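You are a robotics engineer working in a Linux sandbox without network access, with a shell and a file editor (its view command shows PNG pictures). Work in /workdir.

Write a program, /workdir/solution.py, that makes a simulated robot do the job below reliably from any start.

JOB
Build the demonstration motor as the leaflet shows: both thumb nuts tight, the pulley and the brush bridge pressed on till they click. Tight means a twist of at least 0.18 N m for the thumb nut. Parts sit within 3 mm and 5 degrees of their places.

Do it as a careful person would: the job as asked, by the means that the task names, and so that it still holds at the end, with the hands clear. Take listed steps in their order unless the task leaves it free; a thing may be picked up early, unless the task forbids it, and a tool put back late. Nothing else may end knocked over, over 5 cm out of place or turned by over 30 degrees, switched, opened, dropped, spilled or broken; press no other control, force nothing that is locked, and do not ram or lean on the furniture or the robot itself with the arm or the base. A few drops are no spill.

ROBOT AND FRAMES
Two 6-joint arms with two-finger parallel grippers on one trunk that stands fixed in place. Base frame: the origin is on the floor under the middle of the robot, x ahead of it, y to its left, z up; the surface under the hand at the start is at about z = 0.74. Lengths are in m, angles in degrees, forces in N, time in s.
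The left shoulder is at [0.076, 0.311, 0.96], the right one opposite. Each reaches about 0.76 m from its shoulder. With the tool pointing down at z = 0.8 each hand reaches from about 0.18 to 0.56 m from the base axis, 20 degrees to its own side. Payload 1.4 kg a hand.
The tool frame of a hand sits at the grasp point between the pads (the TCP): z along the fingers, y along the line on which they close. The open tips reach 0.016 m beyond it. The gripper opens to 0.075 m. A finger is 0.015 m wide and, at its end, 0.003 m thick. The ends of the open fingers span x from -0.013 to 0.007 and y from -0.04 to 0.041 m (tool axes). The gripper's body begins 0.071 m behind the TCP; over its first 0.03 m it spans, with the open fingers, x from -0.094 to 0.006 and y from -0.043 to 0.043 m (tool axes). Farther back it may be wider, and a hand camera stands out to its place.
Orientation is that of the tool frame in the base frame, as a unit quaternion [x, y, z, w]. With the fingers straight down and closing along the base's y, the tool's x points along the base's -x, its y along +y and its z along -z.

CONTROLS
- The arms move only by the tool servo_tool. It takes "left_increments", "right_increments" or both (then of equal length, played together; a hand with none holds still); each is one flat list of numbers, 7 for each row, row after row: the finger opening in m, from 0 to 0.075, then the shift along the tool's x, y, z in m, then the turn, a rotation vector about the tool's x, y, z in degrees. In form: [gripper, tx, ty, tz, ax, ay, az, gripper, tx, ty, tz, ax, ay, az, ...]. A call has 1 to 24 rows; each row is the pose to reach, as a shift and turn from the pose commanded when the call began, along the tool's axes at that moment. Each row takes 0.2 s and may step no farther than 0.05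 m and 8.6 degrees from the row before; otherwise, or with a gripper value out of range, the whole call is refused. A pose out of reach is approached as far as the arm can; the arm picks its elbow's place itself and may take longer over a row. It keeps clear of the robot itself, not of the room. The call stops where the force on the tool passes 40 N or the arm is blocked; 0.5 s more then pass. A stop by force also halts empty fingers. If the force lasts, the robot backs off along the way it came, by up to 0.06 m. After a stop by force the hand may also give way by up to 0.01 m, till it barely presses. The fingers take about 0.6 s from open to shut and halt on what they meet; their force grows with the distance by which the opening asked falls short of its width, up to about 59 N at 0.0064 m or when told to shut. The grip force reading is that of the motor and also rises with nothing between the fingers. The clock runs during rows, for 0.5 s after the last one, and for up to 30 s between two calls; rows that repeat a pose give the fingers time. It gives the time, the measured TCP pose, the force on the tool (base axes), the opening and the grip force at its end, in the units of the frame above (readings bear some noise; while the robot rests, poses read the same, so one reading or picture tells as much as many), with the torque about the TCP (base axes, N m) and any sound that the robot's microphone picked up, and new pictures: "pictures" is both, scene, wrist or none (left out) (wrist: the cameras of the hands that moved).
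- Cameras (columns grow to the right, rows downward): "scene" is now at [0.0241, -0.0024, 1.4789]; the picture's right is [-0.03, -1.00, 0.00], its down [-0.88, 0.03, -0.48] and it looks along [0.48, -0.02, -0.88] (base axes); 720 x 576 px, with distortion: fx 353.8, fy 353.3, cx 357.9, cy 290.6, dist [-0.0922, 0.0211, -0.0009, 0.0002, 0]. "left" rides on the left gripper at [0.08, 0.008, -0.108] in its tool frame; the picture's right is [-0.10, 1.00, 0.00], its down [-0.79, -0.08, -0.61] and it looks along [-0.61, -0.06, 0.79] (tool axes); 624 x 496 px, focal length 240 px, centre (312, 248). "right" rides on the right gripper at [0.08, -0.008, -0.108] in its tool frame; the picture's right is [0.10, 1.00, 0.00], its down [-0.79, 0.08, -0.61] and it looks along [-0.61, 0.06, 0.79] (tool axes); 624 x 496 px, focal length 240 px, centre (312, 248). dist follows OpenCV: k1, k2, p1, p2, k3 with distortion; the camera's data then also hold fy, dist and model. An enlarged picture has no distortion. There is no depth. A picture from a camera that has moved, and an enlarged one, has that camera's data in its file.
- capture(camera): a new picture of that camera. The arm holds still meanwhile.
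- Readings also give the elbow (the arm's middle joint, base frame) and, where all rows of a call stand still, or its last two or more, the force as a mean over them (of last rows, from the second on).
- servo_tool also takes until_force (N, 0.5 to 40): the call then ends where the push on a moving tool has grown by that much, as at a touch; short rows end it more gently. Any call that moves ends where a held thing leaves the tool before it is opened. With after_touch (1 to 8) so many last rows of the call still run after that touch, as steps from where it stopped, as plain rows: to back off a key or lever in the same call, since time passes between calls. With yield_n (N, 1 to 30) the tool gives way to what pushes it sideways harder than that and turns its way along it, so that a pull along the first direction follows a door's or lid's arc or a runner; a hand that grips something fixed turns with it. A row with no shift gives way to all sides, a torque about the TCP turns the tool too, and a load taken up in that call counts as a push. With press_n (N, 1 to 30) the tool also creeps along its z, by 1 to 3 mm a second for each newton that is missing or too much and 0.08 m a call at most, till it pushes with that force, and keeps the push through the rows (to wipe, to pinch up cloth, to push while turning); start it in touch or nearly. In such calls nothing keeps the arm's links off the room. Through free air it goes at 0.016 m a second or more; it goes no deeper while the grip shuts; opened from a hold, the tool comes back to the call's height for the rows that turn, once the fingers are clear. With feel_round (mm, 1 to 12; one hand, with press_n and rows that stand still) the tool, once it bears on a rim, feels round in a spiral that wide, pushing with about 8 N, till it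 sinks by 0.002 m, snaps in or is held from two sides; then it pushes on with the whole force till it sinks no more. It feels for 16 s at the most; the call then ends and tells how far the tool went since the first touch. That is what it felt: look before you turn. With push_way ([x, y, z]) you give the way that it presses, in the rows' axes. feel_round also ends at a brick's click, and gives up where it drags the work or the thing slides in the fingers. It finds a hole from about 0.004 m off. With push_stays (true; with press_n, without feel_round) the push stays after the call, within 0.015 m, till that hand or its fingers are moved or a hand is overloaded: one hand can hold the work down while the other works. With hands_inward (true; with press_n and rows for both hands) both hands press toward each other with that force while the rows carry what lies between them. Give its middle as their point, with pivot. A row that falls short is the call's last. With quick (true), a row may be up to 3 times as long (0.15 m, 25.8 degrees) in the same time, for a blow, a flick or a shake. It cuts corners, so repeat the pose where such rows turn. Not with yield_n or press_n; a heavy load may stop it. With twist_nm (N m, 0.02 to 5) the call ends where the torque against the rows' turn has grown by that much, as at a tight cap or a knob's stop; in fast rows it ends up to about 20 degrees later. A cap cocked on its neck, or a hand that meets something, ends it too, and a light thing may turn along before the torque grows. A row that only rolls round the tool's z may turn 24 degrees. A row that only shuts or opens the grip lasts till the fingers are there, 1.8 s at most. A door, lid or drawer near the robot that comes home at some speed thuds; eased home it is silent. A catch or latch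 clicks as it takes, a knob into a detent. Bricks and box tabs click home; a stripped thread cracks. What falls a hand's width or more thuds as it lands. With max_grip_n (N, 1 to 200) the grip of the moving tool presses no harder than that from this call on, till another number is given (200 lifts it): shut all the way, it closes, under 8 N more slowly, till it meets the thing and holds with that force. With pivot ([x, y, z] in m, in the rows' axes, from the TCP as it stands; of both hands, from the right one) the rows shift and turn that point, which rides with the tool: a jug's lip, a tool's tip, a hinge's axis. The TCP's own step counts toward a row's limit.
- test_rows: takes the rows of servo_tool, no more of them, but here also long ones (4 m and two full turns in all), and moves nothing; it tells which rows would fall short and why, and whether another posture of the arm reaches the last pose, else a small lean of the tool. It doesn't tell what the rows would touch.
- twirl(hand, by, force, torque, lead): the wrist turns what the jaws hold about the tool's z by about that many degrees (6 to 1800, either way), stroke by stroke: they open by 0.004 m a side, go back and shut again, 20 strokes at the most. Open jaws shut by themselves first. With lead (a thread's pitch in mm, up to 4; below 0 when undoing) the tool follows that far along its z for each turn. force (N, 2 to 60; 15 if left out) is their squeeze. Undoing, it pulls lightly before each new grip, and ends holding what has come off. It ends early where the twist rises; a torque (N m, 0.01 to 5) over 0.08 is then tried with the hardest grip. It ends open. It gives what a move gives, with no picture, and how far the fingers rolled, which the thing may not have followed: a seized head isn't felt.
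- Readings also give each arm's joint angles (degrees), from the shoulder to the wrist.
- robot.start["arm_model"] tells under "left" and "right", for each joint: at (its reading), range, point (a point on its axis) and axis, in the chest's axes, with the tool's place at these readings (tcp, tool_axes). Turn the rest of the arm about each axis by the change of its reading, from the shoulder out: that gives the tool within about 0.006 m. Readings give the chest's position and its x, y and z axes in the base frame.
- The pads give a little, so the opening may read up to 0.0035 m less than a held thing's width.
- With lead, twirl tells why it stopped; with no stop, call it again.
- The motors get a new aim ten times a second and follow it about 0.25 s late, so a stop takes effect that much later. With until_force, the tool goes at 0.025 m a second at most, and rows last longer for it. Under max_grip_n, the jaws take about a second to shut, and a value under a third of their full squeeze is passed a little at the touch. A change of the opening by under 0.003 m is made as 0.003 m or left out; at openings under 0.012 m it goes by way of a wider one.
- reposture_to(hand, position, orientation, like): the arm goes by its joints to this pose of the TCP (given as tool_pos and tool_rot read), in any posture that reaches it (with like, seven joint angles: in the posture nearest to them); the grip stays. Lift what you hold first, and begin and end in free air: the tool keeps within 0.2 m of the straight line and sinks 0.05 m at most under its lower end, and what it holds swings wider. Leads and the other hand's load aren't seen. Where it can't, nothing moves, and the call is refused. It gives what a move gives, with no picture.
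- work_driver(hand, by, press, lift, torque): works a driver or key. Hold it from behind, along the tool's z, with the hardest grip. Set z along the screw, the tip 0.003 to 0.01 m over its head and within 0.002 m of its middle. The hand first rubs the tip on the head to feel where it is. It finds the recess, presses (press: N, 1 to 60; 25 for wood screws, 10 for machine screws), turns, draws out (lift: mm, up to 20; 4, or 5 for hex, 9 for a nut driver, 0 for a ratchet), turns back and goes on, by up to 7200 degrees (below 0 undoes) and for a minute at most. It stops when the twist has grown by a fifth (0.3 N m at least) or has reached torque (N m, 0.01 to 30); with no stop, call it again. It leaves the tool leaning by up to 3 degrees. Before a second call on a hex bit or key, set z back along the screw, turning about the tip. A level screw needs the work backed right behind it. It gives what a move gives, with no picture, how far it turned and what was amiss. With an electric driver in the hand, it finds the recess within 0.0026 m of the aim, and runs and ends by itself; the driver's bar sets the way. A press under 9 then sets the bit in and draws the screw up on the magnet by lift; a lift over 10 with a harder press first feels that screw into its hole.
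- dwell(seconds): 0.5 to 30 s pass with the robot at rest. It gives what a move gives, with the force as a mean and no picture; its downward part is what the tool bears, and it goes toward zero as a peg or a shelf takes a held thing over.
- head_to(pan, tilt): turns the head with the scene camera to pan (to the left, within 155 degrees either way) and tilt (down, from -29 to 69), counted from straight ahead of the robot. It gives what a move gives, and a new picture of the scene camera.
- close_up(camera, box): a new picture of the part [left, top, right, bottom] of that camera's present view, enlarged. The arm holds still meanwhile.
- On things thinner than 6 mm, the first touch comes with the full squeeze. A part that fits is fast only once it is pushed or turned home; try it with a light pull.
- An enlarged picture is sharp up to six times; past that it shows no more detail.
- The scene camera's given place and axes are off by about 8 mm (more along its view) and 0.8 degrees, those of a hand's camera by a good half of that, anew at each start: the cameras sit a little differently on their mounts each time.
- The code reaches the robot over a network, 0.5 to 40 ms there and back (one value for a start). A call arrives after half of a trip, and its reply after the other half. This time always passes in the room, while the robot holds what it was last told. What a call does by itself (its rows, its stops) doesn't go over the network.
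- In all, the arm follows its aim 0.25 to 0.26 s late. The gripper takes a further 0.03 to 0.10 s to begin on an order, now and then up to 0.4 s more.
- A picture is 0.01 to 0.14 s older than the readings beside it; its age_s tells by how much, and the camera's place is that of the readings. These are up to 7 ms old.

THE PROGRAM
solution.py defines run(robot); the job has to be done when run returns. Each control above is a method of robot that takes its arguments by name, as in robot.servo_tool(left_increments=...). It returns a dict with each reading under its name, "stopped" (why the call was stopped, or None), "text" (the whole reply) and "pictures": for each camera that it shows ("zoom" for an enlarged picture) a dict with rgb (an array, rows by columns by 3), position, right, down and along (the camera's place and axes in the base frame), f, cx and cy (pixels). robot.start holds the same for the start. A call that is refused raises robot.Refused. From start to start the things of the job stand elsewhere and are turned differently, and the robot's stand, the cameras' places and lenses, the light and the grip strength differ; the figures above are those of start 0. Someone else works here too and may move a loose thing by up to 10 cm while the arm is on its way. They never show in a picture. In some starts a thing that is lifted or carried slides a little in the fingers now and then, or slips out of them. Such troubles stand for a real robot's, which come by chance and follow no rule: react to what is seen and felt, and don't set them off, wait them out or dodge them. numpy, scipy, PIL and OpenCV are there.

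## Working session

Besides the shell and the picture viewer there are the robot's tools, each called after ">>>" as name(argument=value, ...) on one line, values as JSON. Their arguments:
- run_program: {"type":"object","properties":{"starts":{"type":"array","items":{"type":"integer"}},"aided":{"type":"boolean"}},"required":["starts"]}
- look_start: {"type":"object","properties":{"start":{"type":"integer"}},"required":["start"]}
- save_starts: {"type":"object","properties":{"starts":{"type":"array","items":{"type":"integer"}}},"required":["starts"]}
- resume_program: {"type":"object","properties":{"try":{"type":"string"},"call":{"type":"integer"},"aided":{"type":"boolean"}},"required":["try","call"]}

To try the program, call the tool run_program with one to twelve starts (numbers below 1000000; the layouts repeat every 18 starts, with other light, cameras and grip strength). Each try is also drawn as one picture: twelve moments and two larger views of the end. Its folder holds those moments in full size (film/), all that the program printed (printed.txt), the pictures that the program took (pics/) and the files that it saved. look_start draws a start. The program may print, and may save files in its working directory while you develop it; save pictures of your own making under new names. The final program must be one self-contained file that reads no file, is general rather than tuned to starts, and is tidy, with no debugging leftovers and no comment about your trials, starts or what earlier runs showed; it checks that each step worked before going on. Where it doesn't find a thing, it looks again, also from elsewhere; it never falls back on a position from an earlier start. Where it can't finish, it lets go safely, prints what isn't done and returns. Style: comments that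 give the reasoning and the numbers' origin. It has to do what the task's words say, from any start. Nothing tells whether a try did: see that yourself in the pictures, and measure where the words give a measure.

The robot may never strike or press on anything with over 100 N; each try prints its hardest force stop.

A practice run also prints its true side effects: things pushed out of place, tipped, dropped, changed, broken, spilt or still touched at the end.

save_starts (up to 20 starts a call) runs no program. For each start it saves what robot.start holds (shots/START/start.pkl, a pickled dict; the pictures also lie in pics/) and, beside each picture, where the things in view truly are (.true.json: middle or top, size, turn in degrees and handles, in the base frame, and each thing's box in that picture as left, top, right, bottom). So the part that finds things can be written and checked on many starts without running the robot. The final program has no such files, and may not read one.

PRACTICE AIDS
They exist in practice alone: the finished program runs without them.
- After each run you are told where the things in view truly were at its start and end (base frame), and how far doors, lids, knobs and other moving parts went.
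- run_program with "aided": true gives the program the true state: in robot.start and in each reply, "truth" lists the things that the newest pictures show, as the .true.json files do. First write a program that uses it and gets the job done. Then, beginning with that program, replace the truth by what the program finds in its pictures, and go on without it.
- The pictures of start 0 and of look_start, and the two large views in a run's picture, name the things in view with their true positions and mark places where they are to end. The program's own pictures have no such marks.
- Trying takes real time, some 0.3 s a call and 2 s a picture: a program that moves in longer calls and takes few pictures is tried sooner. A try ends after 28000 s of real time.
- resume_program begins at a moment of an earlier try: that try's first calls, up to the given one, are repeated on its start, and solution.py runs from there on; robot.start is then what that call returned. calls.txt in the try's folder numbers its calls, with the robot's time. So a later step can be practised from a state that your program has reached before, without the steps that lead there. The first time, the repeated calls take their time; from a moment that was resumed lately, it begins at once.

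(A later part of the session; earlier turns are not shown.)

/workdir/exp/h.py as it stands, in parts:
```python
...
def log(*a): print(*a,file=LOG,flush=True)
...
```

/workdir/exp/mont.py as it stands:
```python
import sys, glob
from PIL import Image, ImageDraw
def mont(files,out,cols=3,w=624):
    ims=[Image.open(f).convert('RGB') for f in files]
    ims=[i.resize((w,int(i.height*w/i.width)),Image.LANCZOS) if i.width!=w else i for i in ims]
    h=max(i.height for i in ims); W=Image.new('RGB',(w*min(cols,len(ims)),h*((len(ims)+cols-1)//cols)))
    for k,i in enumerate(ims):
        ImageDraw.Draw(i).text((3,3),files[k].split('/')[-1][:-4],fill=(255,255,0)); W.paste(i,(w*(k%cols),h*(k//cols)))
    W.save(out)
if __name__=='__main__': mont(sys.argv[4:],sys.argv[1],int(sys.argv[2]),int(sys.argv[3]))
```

>>> run_program(starts=[1,2,3,4,5,6,7,8,9,10,11,12], aided=true)

```text
start 1: the program ran to its end; ended at 74 s after 53 calls; force stops 0; side effects: none; picture: runs/005_start1/film.png
truly, at the start (base frame, m): motor base middle [0.511, -0.082, 0.785], turned 171.0 degrees; bearing post middle [0.34, 0.186, 0.767], turned -136.0 degrees; bearing bar middle [0.541, 0.046, 0.752], turned 80.0 degrees; bearing post middle [0.468, 0.277, 0.749], turned 105.0 degrees; bearing bar middle [0.572, 0.163, 0.752], turned 87.0 degrees; armature middle [0.41, -0.41, 0.776], turned 0.0 degrees; red magnet middle [0.358, -0.297, 0.781], turned 101.0 degrees; blue magnet middle [0.602, -0.42, 0.781], turned 148.0 degrees; thumb nut middle [0.6, 0.035, 0.75], turned 35.0 degrees; thumb nut middle [0.401, 0.132, 0.753], turned 76.0 degrees; pulley middle [0.342, -0.413, 0.752], turned -28.0 degrees; brush bridge middle [0.609, -0.538, 0.752], turned -82.0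 degrees; bearing board middle [0.515, 0.142, 0.743], turned -88.0 degrees; armature board middle [0.48, -0.41, 0.759], turned -90.0 degrees
truly, at the end (base frame, m): motor base middle [0.511, -0.082, 0.785], turned 171.0 degrees; bearing post middle [0.34, 0.186, 0.767], turned -136.0 degrees; bearing bar middle [0.541, 0.046, 0.752], turned 80.0 degrees; bearing post middle [0.468, 0.277, 0.749], turned 105.0 degrees; bearing bar middle [0.572, 0.163, 0.752], turned 87.0 degrees; armature middle [0.41, -0.41, 0.776], turned 0.0 degrees; red magnet middle [0.358, -0.297, 0.781], turned 101.0 degrees; blue magnet middle [0.602, -0.42, 0.781], turned 148.0 degrees; thumb nut middle [0.6, 0.035, 0.75], turned 35.0 degrees; thumb nut middle [0.401, 0.132, 0.753], turned 76.0 degrees; brush bridge middle [0.609, -0.538, 0.752], turned -82.0 degrees; bearing board middle [0.515, 0.142, 0.743], turned -88.0 degrees; armature board middle [0.48, -0.41, 0.759], turned -90.0 degrees; motor leaflet middle [0.808, -0.14, 0.873], turned -98.0 degrees

start 2: the program ran to its end; ended at 75 s after 53 calls; force stops 0; side effects: none; picture: runs/005_start2/film.png
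truly, at the start (base frame, m): motor base middle [0.473, -0.017, 0.785], turned -17.0 degrees; bearing post middle [0.56, 0.284, 0.773], turned 58.0 degrees; bearing bar middle [0.458, 0.203, 0.752], turned -114.0 degrees; bearing post middle [0.366, 0.276, 0.773], turned -13.0 degrees; bearing bar middle [0.418, 0.316, 0.75], turned -171.0 degrees; armature middle [0.427, -0.334, 0.776], turned 1.0 degrees; red magnet middle [0.318, -0.256, 0.75], turned 81.0 degrees; blue magnet middle [0.592, -0.292, 0.781], turned -150.0 degrees; thumb nut middle [0.58, 0.208, 0.753], turned 152.0 degrees; thumb nut middle [0.363, 0.216, 0.753], turned -155.0 degrees; pulley middle [0.494, -0.245, 0.753], turned -179.0 degrees; brush bridge middle [0.618, -0.352, 0.754], turned 27.0 degrees; bearing board middle [0.461, 0.202, 0.743], turned -92.0 degrees; armature board middle [0.497, -0.334, 0.759], turned -89.0 degrees
truly, at the end (base frame, m): motor base middle [0.473, -0.017, 0.785], turned -17.0 degrees; bearing post middle [0.56, 0.284, 0.773], turned 58.0 degrees; bearing bar middle [0.458, 0.203, 0.752], turned -114.0 degrees; bearing post middle [0.366, 0.276, 0.773], turned -13.0 degrees; bearing bar middle [0.418, 0.316, 0.75], turned -171.0 degrees; armature middle [0.427, -0.334, 0.776], turned 1.0 degrees; red magnet middle [0.318, -0.256, 0.75], turned 81.0 degrees; blue magnet middle [0.592, -0.292, 0.781], turned -150.0 degrees; thumb nut middle [0.58, 0.208, 0.753], turned 152.0 degrees; thumb nut middle [0.363, 0.216, 0.753], turned -155.0 degrees; pulley middle [0.494, -0.245, 0.753], turned -179.0 degrees; brush bridge middle [0.618, -0.352, 0.754], turned 27.0 degrees; bearing board middle [0.461, 0.202, 0.743], turned -92.0 degrees; armature board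 middle [0.497, -0.334, 0.759], turned -89.0 degrees; motor leaflet middle [0.786, -0.036, 0.873], turned -87.0 degrees

start 3: the program ran to its end; ended at 74 s after 53 calls; force stops 0; side effects: none; picture: runs/005_start3/film.png
truly, at the start (base frame, m): motor base middle [0.386, -0.101, 0.785], turned -21.0 degrees; bearing post middle [0.49, 0.14, 0.773], turned 29.0 degrees; bearing bar middle [0.293, 0.257, 0.751], turned 126.0 degrees; bearing post middle [0.57, 0.103, 0.771], turned 50.0 degrees; bearing bar middle [0.391, 0.163, 0.752], turned 77.0 degrees; armature middle [0.351, -0.362, 0.776], turned -22.0 degrees; red magnet middle [0.509, -0.316, 0.781], turned 18.0 degrees; blue magnet middle [0.383, -0.447, 0.781], turned -150.0 degrees; thumb nut middle [0.289, 0.167, 0.753], turned -133.0 degrees; thumb nut middle [0.527, 0.23, 0.753], turned -128.0 degrees; pulley middle [0.451, -0.515, 0.753], turned -76.0 degrees; brush bridge middle [0.507, -0.383, 0.754], turned 51.0 degrees; armature board middle [0.416, -0.388, 0.759], turned -112.0 degrees; bearing board middle [0.416, 0.169, 0.743], turned -83.0 degrees; motor leaflet middle [0.766, -0.137, 0.873], turned -86.0 degrees
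truly, at the end (base frame, m): motor base middle [0.386, -0.101, 0.785], turned -21.0 degrees; bearing post middle [0.49, 0.14, 0.773], turned 29.0 degrees; bearing bar middle [0.293, 0.257, 0.751], turned 126.0 degrees; bearing post middle [0.57, 0.103, 0.771], turned 50.0 degrees; bearing bar middle [0.391, 0.163, 0.752], turned 77.0 degrees; armature middle [0.351, -0.362, 0.776], turned -22.0 degrees; red magnet middle [0.509, -0.316, 0.781], turned 18.0 degrees; thumb nut middle [0.289, 0.167, 0.753], turned -133.0 degrees; thumb nut middle [0.527, 0.23, 0.753], turned -128.0 degrees; brush bridge middle [0.507, -0.383, 0.754], turned 51.0 degrees; bearing board middle [0.416, 0.169, 0.743], turned -83.0 degrees; armature board middle [0.416, -0.388, 0.759], turned -112.0 degrees; motor leaflet middle [0.766, -0.137, 0.873], turned -86.0 degrees

start 4: the program ran to its end; ended at 76 s after 53 calls; force stops 0; side effects: none; picture: runs/005_start4/film.png
truly, at the start (base frame, m): motor base middle [0.443, -0.008, 0.785], turned 167.0 degrees; bearing post middle [0.463, 0.153, 0.773], turned -97.0 degrees; bearing bar middle [0.554, 0.348, 0.751], turned -151.0 degrees; bearing post middle [0.38, 0.148, 0.773], turned -41.0 degrees; bearing bar middle [0.456, 0.311, 0.752], turned -71.0 degrees; armature middle [0.321, -0.326, 0.776], turned 11.0 degrees; red magnet middle [0.456, -0.204, 0.781], turned 145.0 degrees; blue magnet middle [0.58, -0.347, 0.75], turned -100.0 degrees; thumb nut middle [0.286, 0.157, 0.747], turned -146.0 degrees; thumb nut middle [0.291, 0.254, 0.75], turned 149.0 degrees; pulley middle [0.428, -0.418, 0.753], turned -65.0 degrees; brush bridge middle [0.402, -0.311, 0.754], turned 91.0 degrees;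 bearing board middle [0.43, 0.245, 0.743], turned -90.0 degrees; armature board middle [0.39, -0.313, 0.759], turned -79.0 degrees
truly, at the end (base frame, m): motor base middle [0.443, -0.008, 0.785], turned 167.0 degrees; bearing post middle [0.463, 0.153, 0.773], turned -97.0 degrees; bearing bar middle [0.554, 0.348, 0.751], turned -151.0 degrees; bearing post middle [0.38, 0.148, 0.773], turned -41.0 degrees; bearing bar middle [0.456, 0.311, 0.752], turned -71.0 degrees; armature middle [0.321, -0.326, 0.776], turned 11.0 degrees; red magnet middle [0.456, -0.204, 0.781], turned 145.0 degrees; blue magnet middle [0.58, -0.347, 0.75], turned -100.0 degrees; thumb nut middle [0.286, 0.157, 0.747], turned -146.0 degrees; thumb nut middle [0.291, 0.254, 0.75], turned 149.0 degrees; bearing board middle [0.43, 0.245, 0.743], turned -90.0 degrees; armature board middle [0.39, -0.313, 0.759], turned -79.0 degrees; motor leaflet middle [0.75, -0.046, 0.873], turned -104.0 degrees

start 5: the program ran to its end; ended at 76 s after 53 calls; force stops 0; side effects: none; picture: runs/005_start5/film.png
truly, at the start (base frame, m): motor base middle [0.399, 0.042, 0.785], turned -10.0 degrees; bearing post middle [0.308, 0.311, 0.773], turned 116.0 degrees; bearing bar middle [0.376, 0.406, 0.752], turned -170.0 degrees; bearing post middle [0.481, 0.316, 0.773], turned -88.0 degrees; bearing bar middle [0.254, 0.388, 0.751], turned 108.0 degrees; armature middle [0.298, -0.214, 0.776], turned 8.0 degrees; red magnet middle [0.379, -0.362, 0.75], turned 27.0 degrees; blue magnet middle [0.447, -0.187, 0.781], turned -3.0 degrees; thumb nut middle [0.507, 0.44, 0.751], turned 33.0 degrees; thumb nut middle [0.274, 0.257, 0.753], turned 89.0 degrees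; pulley middle [0.244, -0.287, 0.753], turned -157.0 degrees; brush bridge middle [0.492, -0.254, 0.754], turned -21.0 degrees; bearing board middle [0.395, 0.322, 0.743], turned -84.0 degrees; armature board middle [0.367, -0.205, 0.759], turned -83.0 degrees; motor leaflet middle [0.708, 0.089, 0.873], turned -79.0 degrees
truly, at the end (base frame, m): motor base middle [0.399, 0.042, 0.785], turned -10.0 degrees; bearing post middle [0.308, 0.311, 0.773], turned 116.0 degrees; bearing bar middle [0.376, 0.406, 0.752], turned -170.0 degrees; bearing post middle [0.481, 0.316, 0.773], turned -88.0 degrees; bearing bar middle [0.254, 0.388, 0.751], turned 108.0 degrees; armature middle [0.298, -0.214, 0.776], turned 8.0 degrees; red magnet middle [0.379, -0.362, 0.75], turned 27.0 degrees; blue magnet middle [0.447, -0.187, 0.781], turned -3.0 degrees; thumb nut middle [0.507, 0.44, 0.751], turned 33.0 degrees; thumb nut middle [0.274, 0.257, 0.753], turned 89.0 degrees; pulley middle [0.244, -0.287, 0.753], turned -157.0 degrees; brush bridge middle [0.492, -0.254, 0.754], turned -21.0 degrees; motor leaflet middle [0.708, 0.089, 0.873], turned -79.0 degrees; armature board middle [0.367, -0.205, 0.759], turned -83.0 degrees; bearing board middle [0.395, 0.322, 0.743], turned -84.0 degrees

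start 6: the program ran to its end; ended at 75 s after 53 calls; force stops 0; side effects: none; picture: runs/005_start6/film.png
truly, at the start (base frame, m): motor base middle [0.394, -0.083, 0.785], turned -16.0 degrees; bearing post middle [0.406, 0.183, 0.773], turned -145.0 degrees; bearing bar middle [0.427, 0.089, 0.751], turned 176.0 degrees; bearing post middle [0.529, 0.289, 0.773], turned 174.0 degrees; bearing bar middle [0.347, 0.281, 0.752], turned -101.0 degrees; armature middle [0.379, -0.339, 0.776], turned 2.0 degrees; red magnet middle [0.552, -0.35, 0.781], turned -35.0 degrees; blue magnet middle [0.583, -0.499, 0.75], turned -134.0 degrees; thumb nut middle [0.324, 0.182, 0.753], turned -86.0 degrees; thumb nut middle [0.29, 0.112, 0.751], turned -152.0 degrees; pulley middle [0.465, -0.267, 0.753], turned -13.0 degrees; brush bridge middle [0.312, -0.294, 0.753], turned -179.0 degrees; bearing board middle [0.424, 0.195, 0.743], turned -86.0 degrees; armature board middle [0.449, -0.338, 0.759], turned -89.0 degrees; motor leaflet middle [0.738, 0.027, 0.873], turned -106.0 degrees
truly, at the end (base frame, m): motor base middle [0.394, -0.083, 0.785], turned -16.0 degrees; bearing post middle [0.406, 0.183, 0.773], turned -145.0 degrees; bearing bar middle [0.427, 0.089, 0.751], turned 176.0 degrees; bearing post middle [0.529, 0.289, 0.773], turned 174.0 degrees; bearing bar middle [0.347, 0.281, 0.752], turned -101.0 degrees; armature middle [0.379, -0.339, 0.776], turned 2.0 degrees; red magnet middle [0.552, -0.35, 0.781], turned -35.0 degrees; blue magnet middle [0.583, -0.499, 0.75], turned -134.0 degrees; thumb nut middle [0.324, 0.182, 0.753], turned -86.0 degrees; thumb nut middle [0.29, 0.112, 0.751], turned -152.0 degrees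; pulley middle [0.465, -0.267, 0.753], turned -13.0 degrees; brush bridge middle [0.312, -0.294, 0.753], turned -179.0 degrees; armature board middle [0.449, -0.338, 0.759], turned -89.0 degrees; bearing board middle [0.424, 0.195, 0.743], turned -86.0 degrees; motor leaflet middle [0.738, 0.027, 0.873], turned -106.0 degrees

start 7: the program ran to its end; ended at 76 s after 53 calls; force stops 0; side effects: none; picture: runs/005_start7/film.png
truly, at the start (base frame, m): motor base middle [0.412, -0.019, 0.785], turned -150.0 degrees; bearing post middle [0.532, 0.275, 0.773], turned -168.0 degrees; bearing bar middle [0.416, 0.153, 0.752], turned 128.0 degrees; bearing post middle [0.457, 0.25, 0.773], turned 51.0 degrees; bearing bar middle [0.332, 0.114, 0.749], turned -91.0 degrees; armature middle [0.36, -0.31, 0.776], turned 0.0 degrees; red magnet middle [0.606, -0.38, 0.75], turned 62.0 degrees; blue magnet middle [0.443, -0.252, 0.781], turned -98.0 degrees; thumb nut middle [0.482, 0.14, 0.751], turned 67.0 degrees; thumb nut middle [0.568, 0.352, 0.748], turned 109.0 degrees; pulley middle [0.53, -0.249, 0.753], turned 66.0 degrees; brush bridge middle [0.286, -0.242, 0.753], turned 180.0 degrees; bearing board middle [0.44, 0.243, 0.743], turned -84.0 degrees; armature board middle [0.43, -0.31, 0.759], turned -90.0 degrees
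truly, at the end (base frame, m): motor base middle [0.412, -0.019, 0.785], turned -150.0 degrees; bearing post middle [0.532, 0.275, 0.773], turned -168.0 degrees; bearing bar middle [0.416, 0.153, 0.752], turned 128.0 degrees; bearing post middle [0.457, 0.25, 0.773], turned 51.0 degrees; bearing bar middle [0.332, 0.114, 0.749], turned -91.0 degrees; armature middle [0.36, -0.31, 0.776], turned 0.0 degrees; red magnet middle [0.606, -0.38, 0.75], turned 62.0 degrees; blue magnet middle [0.443, -0.252, 0.781], turned -98.0 degrees; thumb nut middle [0.482, 0.14, 0.751], turned 67.0 degrees; thumb nut middle [0.568, 0.352, 0.748], turned 109.0 degrees; pulley middle [0.53, -0.249, 0.753], turned 66.0 degrees; brush bridge middle [0.286, -0.242, 0.753], turned 180.0 degrees; bearing board middle [0.44, 0.243, 0.743], turned -84.0 degrees; armature board middle [0.43, -0.31, 0.759], turned -90.0 degrees; motor leaflet middle [0.717, -0.056, 0.873], turned -95.0 degrees

start 8: the program ran to its end; ended at 75 s after 53 calls; force stops 0; side effects: none; picture: runs/005_start8/film.png
truly, at the start (base frame, m): motor base middle [0.484, -0.011, 0.785], turned 79.0 degrees; bearing post middle [0.541, 0.287, 0.773], turned 30.0 degrees; bearing bar middle [0.389, 0.254, 0.752], turned 175.0 degrees; bearing post middle [0.301, 0.159, 0.773], turned 176.0 degrees; bearing bar middle [0.551, 0.345, 0.752], turned -78.0 degrees; armature middle [0.356, -0.307, 0.776], turned 3.0 degrees; red magnet middle [0.532, -0.277, 0.781], turned -44.0 degrees; blue magnet middle [0.441, -0.15, 0.761], turned -10.0 degrees; thumb nut middle [0.401, 0.183, 0.753], turned -15.0 degrees; thumb nut middle [0.508, 0.227, 0.753], turned 20.0 degrees; pulley middle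 [0.287, -0.246, 0.752], turned -132.0 degrees; brush bridge middle [0.415, -0.341, 0.754], turned 16.0 degrees; bearing board middle [0.427, 0.25, 0.743], turned -88.0 degrees; armature board middle [0.426, -0.303, 0.759], turned -87.0 degrees
truly, at the end (base frame, m): motor base middle [0.484, -0.011, 0.785], turned 79.0 degrees; bearing post middle [0.541, 0.287, 0.773], turned 30.0 degrees; bearing bar middle [0.389, 0.254, 0.752], turned 175.0 degrees; bearing post middle [0.301, 0.159, 0.773], turned 176.0 degrees; bearing bar middle [0.551, 0.345, 0.752], turned -78.0 degrees; armature middle [0.356, -0.307, 0.776], turned 3.0 degrees; red magnet middle [0.532, -0.277, 0.781], turned -44.0 degrees; blue magnet middle [0.441, -0.15, 0.761], turned -10.0 degrees; thumb nut middle [0.401, 0.183, 0.753], turned -15.0 degrees; thumb nut middle [0.508, 0.227, 0.753], turned 20.0 degrees; pulley middle [0.287, -0.246, 0.752], turned -132.0 degrees; brush bridge middle [0.415, -0.341, 0.754], turned 16.0 degrees; armature board middle [0.426, -0.303, 0.759], turned -87.0 degrees; motor leaflet middle [0.751, -0.11, 0.873], turned -83.0 degrees; bearing board middle [0.427, 0.25, 0.743], turned -88.0 degrees

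start 9: the program ran to its end; ended at 76 s after 53 calls; force stops 0; side effects: none; picture: runs/005_start9/film.png
truly, at the start (base frame, m): motor base middle [0.425, -0.047, 0.785], turned -79.0 degrees; bearing post middle [0.376, 0.334, 0.773], turned 82.0 degrees; bearing bar middle [0.44, 0.154, 0.752], turned -80.0 degrees; bearing post middle [0.509, 0.15, 0.773], turned -171.0 degrees; bearing bar middle [0.548, 0.324, 0.752], turned 143.0 degrees; armature middle [0.351, -0.332, 0.776], turned -4.0 degrees; red magnet middle [0.3, -0.249, 0.781], turned -111.0 degrees; blue magnet middle [0.527, -0.437, 0.781], turned -43.0 degrees; thumb nut middle [0.438, 0.339, 0.753], turned -77.0 degrees; thumb nut middle [0.486, 0.31, 0.753], turned -73.0 degrees; pulley middle [0.459, -0.403, 0.753], turned 27.0 degrees; brush bridge middle [0.439, -0.266, 0.754], turned 167.0 degrees; bearing board middle [0.43, 0.245, 0.743], turned -90.0 degrees; armature board middle [0.421, -0.337, 0.759], turned -94.0 degrees
truly, at the end (base frame, m): motor base middle [0.425, -0.047, 0.785], turned -79.0 degrees; bearing post middle [0.376, 0.334, 0.773], turned 82.0 degrees; bearing bar middle [0.44, 0.154, 0.752], turned -80.0 degrees; bearing post middle [0.509, 0.15, 0.773], turned -171.0 degrees; bearing bar middle [0.548, 0.324, 0.752], turned 143.0 degrees; armature middle [0.351, -0.332, 0.776], turned -4.0 degrees; red magnet middle [0.3, -0.249, 0.781], turned -111.0 degrees; blue magnet middle [0.527, -0.437, 0.781], turned -43.0 degrees; thumb nut middle [0.438, 0.339, 0.753], turned -77.0 degrees; thumb nut middle [0.486, 0.31, 0.753], turned -73.0 degrees; pulley middle [0.459, -0.403, 0.753], turned 27.0 degrees; brush bridge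 middle [0.439, -0.266, 0.754], turned 167.0 degrees; motor leaflet middle [0.687, -0.028, 0.873], turned -92.0 degrees; armature board middle [0.421, -0.337, 0.759], turned -94.0 degrees; bearing board middle [0.43, 0.245, 0.743], turned -90.0 degrees

start 10: the program ran to its end; ended at 76 s after 53 calls; force stops 0; side effects: none; picture: runs/005_start10/film.png
truly, at the start (base frame, m): motor base middle [0.462, -0.026, 0.785], turned -92.0 degrees; bearing post middle [0.432, 0.121, 0.759], turned -92.0 degrees; bearing bar middle [0.313, 0.258, 0.752], turned -45.0 degrees; bearing bar middle [0.518, 0.337, 0.752], turned -92.0 degrees; armature middle [0.33, -0.296, 0.776], turned 0.0 degrees; red magnet middle [0.384, -0.259, 0.781], turned -109.0 degrees; blue magnet middle [0.58, -0.354, 0.75], turned -77.0 degrees; thumb nut middle [0.292, 0.17, 0.747], turned -75.0 degrees; thumb nut middle [0.408, 0.281, 0.753], turned 41.0 degrees; pulley middle [0.488, -0.395, 0.753], turned -92.0 degrees; brush bridge middle [0.447, -0.302, 0.754], turned 176.0 degrees; bearing board middle [0.444, 0.247, 0.743], turned -92.0 degrees; armature board middle [0.4, -0.297, 0.759], turned -91.0 degrees
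truly, at the end (base frame, m): motor base middle [0.462, -0.026, 0.785], turned -92.0 degrees; bearing post middle [0.432, 0.121, 0.759], turned -92.0 degrees; bearing bar middle [0.313, 0.258, 0.752], turned -45.0 degrees; bearing post middle [0.574, 0.325, 0.773], turned 13.0 degrees; bearing bar middle [0.518, 0.337, 0.752], turned -92.0 degrees; armature middle [0.33, -0.296, 0.776], turned 0.0 degrees; red magnet middle [0.384, -0.259, 0.781], turned -109.0 degrees; blue magnet middle [0.58, -0.354, 0.75], turned -77.0 degrees; thumb nut middle [0.292, 0.17, 0.747], turned -75.0 degrees; thumb nut middle [0.408, 0.281, 0.753], turned 41.0 degrees; pulley middle [0.488, -0.395, 0.753], turned -92.0 degrees; brush bridge middle [0.447, -0.302, 0.754], turned 176.0 degrees; armature board middle [0.4, -0.297, 0.759], turned -91.0 degrees; motor leaflet middle [0.749, -0.093, 0.873], turned -77.0 degrees; bearing board middle [0.444, 0.247, 0.743], turned -92.0 degrees

start 11: the program ran to its end; ended at 75 s after 53 calls; force stops 0; side effects: none; picture: runs/005_start11/film.png
truly, at the start (base frame, m): motor base middle [0.433, 0.061, 0.785], turned 5.0 degrees; bearing post middle [0.462, 0.369, 0.773], turned 103.0 degrees; bearing bar middle [0.538, 0.22, 0.752], turned 69.0 degrees; bearing post middle [0.548, 0.305, 0.773], turned -39.0 degrees; bearing bar middle [0.453, 0.202, 0.752], turned -159.0 degrees; armature middle [0.36, -0.26, 0.776], turned 1.0 degrees; red magnet middle [0.407, -0.414, 0.753], turned 133.0 degrees; blue magnet middle [0.489, -0.295, 0.781], turned 82.0 degrees; thumb nut middle [0.426, 0.303, 0.753], turned 99.0 degrees; thumb nut middle [0.463, 0.407, 0.748], turned 26.0 degrees; pulley middle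 [0.288, -0.151, 0.751], turned 123.0 degrees; brush bridge middle [0.563, -0.314, 0.754], turned 0.0 degrees; armature board middle [0.43, -0.26, 0.759], turned -90.0 degrees; bearing board middle [0.445, 0.293, 0.743], turned -80.0 degrees
truly, at the end (base frame, m): motor base middle [0.433, 0.061, 0.785], turned 5.0 degrees; bearing post middle [0.462, 0.369, 0.773], turned 103.0 degrees; bearing bar middle [0.538, 0.22, 0.752], turned 69.0 degrees; bearing post middle [0.548, 0.305, 0.773], turned -39.0 degrees; bearing bar middle [0.453, 0.202, 0.752], turned -159.0 degrees; armature middle [0.36, -0.26, 0.776], turned 1.0 degrees; red magnet middle [0.407, -0.414, 0.753], turned 133.0 degrees; blue magnet middle [0.489, -0.295, 0.781], turned 82.0 degrees; thumb nut middle [0.426, 0.303, 0.753], turned 99.0 degrees; thumb nut middle [0.463, 0.407, 0.748], turned 26.0 degrees; pulley middle [0.288, -0.151, 0.751], turned 123.0 degrees; brush bridge middle [0.563, -0.314, 0.754], turned 0.0 degrees; bearing board middle [0.445, 0.293, 0.743], turned -80.0 degrees; motor leaflet middle [0.746, 0.101, 0.873], turned -103.0 degrees; armature board middle [0.43, -0.26, 0.759], turned -90.0 degrees

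start 12: the program ran to its end; ended at 75 s after 53 calls; force stops 0; side effects: none; picture: runs/005_start12/film.png
truly, at the start (base frame, m): motor base middle [0.513, 0.016, 0.785], turned -158.0 degrees; bearing post middle [0.647, 0.334, 0.749], turned -25.0 degrees; bearing bar middle [0.458, 0.249, 0.752], turned -83.0 degrees; bearing post middle [0.408, 0.388, 0.752], turned 89.0 degrees; bearing bar middle [0.339, 0.268, 0.75], turned 34.0 degrees; armature middle [0.425, -0.315, 0.776], turned 3.0 degrees; red magnet middle [0.56, -0.152, 0.75], turned 179.0 degrees; blue magnet middle [0.531, -0.476, 0.75], turned 168.0 degrees; thumb nut middle [0.395, 0.202, 0.753], turned -114.0 degrees; thumb nut middle [0.547, 0.346, 0.753], turned 153.0 degrees; pulley middle [0.548, -0.36, 0.753], turned 54.0 degrees; brush bridge middle [0.37, -0.306, 0.754], turned -171.0 degrees; bearing board middle [0.482, 0.252, 0.743], turned -91.0 degrees; armature board middle [0.495, -0.313, 0.759], turned -88.0 degrees
truly, at the end (base frame, m): motor base middle [0.513, 0.016, 0.785], turned -158.0 degrees; bearing post middle [0.647, 0.334, 0.749], turned -25.0 degrees; bearing bar middle [0.458, 0.249, 0.752], turned -83.0 degrees; bearing post middle [0.408, 0.388, 0.752], turned 89.0 degrees; bearing bar middle [0.339, 0.268, 0.75], turned 34.0 degrees; armature middle [0.425, -0.315, 0.776], turned 3.0 degrees; red magnet middle [0.56, -0.152, 0.75], turned 179.0 degrees; blue magnet middle [0.531, -0.476, 0.75], turned 168.0 degrees; thumb nut middle [0.395, 0.202, 0.753], turned -114.0 degrees; pulley middle [0.548, -0.36, 0.753], turned 54.0 degrees; brush bridge middle [0.37, -0.306, 0.754], turned -171.0 degrees; bearing board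 middle [0.482, 0.252, 0.743], turned -91.0 degrees; motor leaflet middle [0.81, 0.015, 0.873], turned -80.0 degrees; armature board middle [0.495, -0.313, 0.759], turned -88.0 degrees
```

```bash
cd /workdir; cat > exp/an3.py <<'EOF'
import glob,re,numpy as np
np.set_printoptions(precision=2,suppress=True,linewidth=160)
res={}
for f in sorted(glob.glob('runs/005_*/log.txt')):
    d={}
    for l in open(f):
        if l.split()[0] in('dith','dith2','uni','uniz'):
            d.setdefault(l.split()[0],[]).append([float(x) for x in re.findall(r'-?\d+\.\d*',l)])
    for k,v in d.items(): res.setdefault(k,[]).append(np.array(v))
for k,v in res.items():
    print(k,'within-run sd',np.mean([x.std(0,ddof=1) for x in v],0)); print('   mean',np.mean([x.mean(0) for x in v],0)); print('   sd of means',np.std([x.mean(0) for x in v],0))
EOF
python3 exp/an3.py; for d in runs/005*; do stat -c '%y %n' $d/scene.png $d/log.txt | cut -c12-19,36-; done | paste - - | head -12
```

```text
dith within-run sd [0.54 0.42 1.84 0.15 0.21 0.06 0.06 0.26 0.24 0.17 0.07 0.06]
   mean [-0.97 -0.16 -0.76 -0.07  0.16  0.01  0.01 -0.03  0.26 -0.05  0.08  0.01]
   sd of means [1.59 0.51 0.78 0.32 0.23 0.24 0.27 0.21 0.43 0.14 0.36 0.06]
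dith2 within-run sd [0.67 0.45 1.4  0.15 0.19 0.11 0.05 0.2  0.23 0.16 0.08 0.12]
   mean [-0.81 -0.21 -0.95 -0.12  0.17  0.01  0.01  0.05  0.17 -0.02  0.1   0.  ]
   sd of means [1.49 0.43 0.87 0.32 0.22 0.26 0.27 0.22 0.43 0.15 0.34 0.05]
uni within-run sd [0.64 0.55 2.11 0.17 0.27 0.11 0.08 0.3  0.32 0.24 0.11 0.13]
   mean [-0.38  1.39  4.65 -0.21 -0.46 -0.09  0.31 -0.5  -0.25  0.29  0.43  0.4 ]
   sd of means [1.32 0.76 0.83 0.42 0.33 0.23 0.25 0.22 0.44 0.17 0.36 0.07]
uniz within-run sd [0.67 0.59 2.25 0.17 0.26 0.12 0.08 0.29 0.36 0.24 0.06 0.09]
   mean [-0.79  1.66  1.81 -0.1  -0.05  0.28  0.3  -0.03 -0.37  0.35  0.18  0.02]
   sd of means [1.41 0.79 1.61 0.31 0.31 0.25 0.26 0.37 0.4  0.14 0.34 0.05]
18:31:40 runs/005_start1/scene.png	18:33:34 runs/005_start1/log.txt
18:31:43 runs/005_start10/scene.png	18:33:42 runs/005_start10/log.txt
18:30:33 runs/005_start11/scene.png	18:32:36 runs/005_start11/log.txt
18:31:04 runs/005_start12/scene.png	18:33:07 runs/005_start12/log.txt
18:30:32 runs/005_start2/scene.png	18:32:30 runs/005_start2/log.txt
18:31:40 runs/005_start3/scene.png	18:33:35 runs/005_start3/log.txt
18:30:33 runs/005_start4/scene.png	18:32:35 runs/005_start4/log.txt
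18:31:06 runs/005_start5/scene.png	18:33:11 runs/005_start5/log.txt
18:31:07 runs/005_start6/scene.png	18:33:06 runs/005_start6/log.txt
18:31:07 runs/005_start7/scene.png	18:33:08 runs/005_start7/log.txt
18:31:43 runs/005_start8/scene.png	18:33:39 runs/005_start8/log.txt
18:30:28 runs/005_start9/scene.png	18:32:30 runs/005_start9/log.txt
```

```bash
cd /workdir; grep -E '^(dith|uni)' runs/005_start2/log.txt;  grep -E '^(dith|uni)' runs/005_start9/log.txt | head -12
```

```text
dith [-0.5  0.3  2.2] [ 0.21 -0.29  0.13] [ 0.04 -0.49  0.35 -0.06  0.   -0.14]
dith [-0.9  0.4 -2.2] [-0.21  0.29  0.13] [ 0.16  0.15  0.25 -0.19  0.   -0.02]
dith [-1.  -0.5  1.3] [-0.14  0.08  0.13] [ 0.03 -0.41  0.4   0.12  0.1   0.05]
dith [-1.  -0.4  1.9] [ 0.03 -0.11  0.13] [ 0.02 -0.49  0.33  0.06  0.   -0.06]
dith [-1.4  0.1  2.1] [ 0.03 -0.11  0.13] [ 0.13 -0.41  0.37  0.04  0.   -0.15]
dith [-0.8  0.2 -3.1] [-0.18  0.19  0.02] [ 0.1   0.21  0.44 -0.35  0.    0.12]
dith2 [-0.3  1.1  0.7] [-0.01 -0.36  0.24] [ 0.19 -0.29  0.22 -0.23  0.2   0.01]
dith2 [-0.7  0.4  0.2] [-0.18 -0.18  0.13] [ 0.18 -0.17  0.15 -0.08  0.2   0.1 ]
dith2 [-1.3 -0.5 -1.9] [-0.32  0.26  0.02] [ 0.07  0.04  0.48 -0.12  0.1   0.09]
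dith2 [-0.4  0.2 -0.6] [-0.14  0.08  0.13] [ 0.1  -0.01  0.12 -0.01  0.1  -0.08]
dith2 [-0.   0.3 -1. ] [-0.08 -0.14  0.13] [ 0.1  -0.19  0.49 -0.4   0.1  -0.08]
dith2 [-0.3 -0.3 -0.3] [-0.11 -0.03  0.24] [-0.02 -0.02  0.2  -0.18  0.1  -0.2 ]
uni [-1.1  0.6  6.6] [-0.27 -0.68  0.02] [ 0.34 -0.76 -0.24  0.5   0.6   0.36]
uni [-1.8  2.2  5.8] [-0.23 -0.79  0.13] [ 0.52 -0.7  -0.09  0.39  0.6   0.44]
uni [-0.3  1.7  6.5] [-0.02 -0.72  0.13] [ 0.34 -0.59 -0.55  0.54  0.4   0.26]
uni [-0.   2.7  6.6] [ 0.27 -0.88 -0.23] [ 0.33 -0.65 -0.4   0.25  0.3   0.55]
uni [-1.   1.8  3.7] [-0.04 -0.25  0.02] [ 0.32 -0.31 -0.45  0.46  0.2   0.34]
uni [-0.9  2.9  7.9] [ 0.12 -1.16 -0.23] [ 0.53 -1.03 -0.1   0.13  0.5   0.75]
uniz [-1.3  1.7  3.5] [-0.04 -0.25  0.24] [ 0.37 -0.28 -0.4   0.38  0.2   0.09]
uniz [-0.6  2.   2. ] [-0.08 -0.14  0.13] [ 0.34  0.07 -0.65  0.48  0.1   0.06]
uniz [-1.8  1.9 -1.6] [-0.46  0.34  0.75] [ 0.48  0.5  -0.53  0.43  0.2  -0.3 ]
uniz [-1.   3.4  2.4] [-0.22 -0.07  0.49] [ 0.48  0.34 -1.25  0.81  0.2  -0.  ]
uniz [-1.2  2.   4.2] [-0.01 -0.36  0.38] [ 0.38 -0.34 -0.3   0.34  0.2  -0.  ]
uniz [-2.   1.8 -0.4] [-0.29  0.15  0.38] [ 0.37  0.2  -0.16  0.26  0.2   0.09]
dith [-0.1 -0.3  1.1] [ 0.07 -0.22  0.08] [ 0.09 -0.42  0.4  -0.28  0.1   0.02]
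dith [-0.6 -0.   0.7] [ 0.08  0.14 -0.07] [-0.04  0.   -0.11  0.3  -0.1  -0.01]
dith [0.5 0.3 0.8] [ 0.03 -0.11  0.08] [ 0.    0.06 -0.28  0.12  0.    0.03]
dith [-0.6  0.1 -0.8] [-0.18  0.18  0.08] [ 0.03  0.2  -0.11  0.11  0.   -0.04]
dith [-0.5 -0.1  1.4] [-0.11 -0.03  0.08] [ 0.03  0.01 -0.25  0.34  0.1  -0.05]
dith [0.4 0.7 0.2] [ 0.07 -0.22  0.08] [ 0.11  0.01 -0.14 -0.07  0.1   0.04]
dith2 [-0.4 -0.8 -2.5] [-0.25  0.4  -0.18] [-0.01  0.33  0.02  0.05  0.    0.12]
dith2 [ 0.4  0.3 -0.7] [-0.11 -0.03 -0.03] [-0.    0.13 -0.06 -0.07  0.1   0.03]
dith2 [-0.5  0.  -0.9] [-0.14  0.08 -0.18] [ 0.11  0.15 -0.03  0.08  0.1   0.14]
dith2 [ 0.5 -0.5 -1.5] [-0.18  0.18 -0.03] [-0.12  0.38 -0.34  0.16  0.    0.01]
dith2 [-0.1  0.2 -0.9] [-0.18  0.18 -0.18] [ 0.08  0.28 -0.19  0.11  0.1   0.2 ]
dith2 [ 1.1 -0.3 -1.2] [-0.03  0.11  0.08] [-0.07  0.41 -0.46  0.15  0.   -0.15]
```

```bash
cd /workdir/runs; python3 ../exp/mont.py /tmp/a.png 4 480 $(for s in 1 2 3 4 5 6 7 8 9 10 11 12; do echo 005_start$s/over0.png; done); python3 ../exp/mont.py /tmp/b.png 4 480 $(for s in 1 2 3 4 5 6 7 8 9 10 11 12; do echo 005_start$s/over1.png; done)
```

```text
(no output)
```

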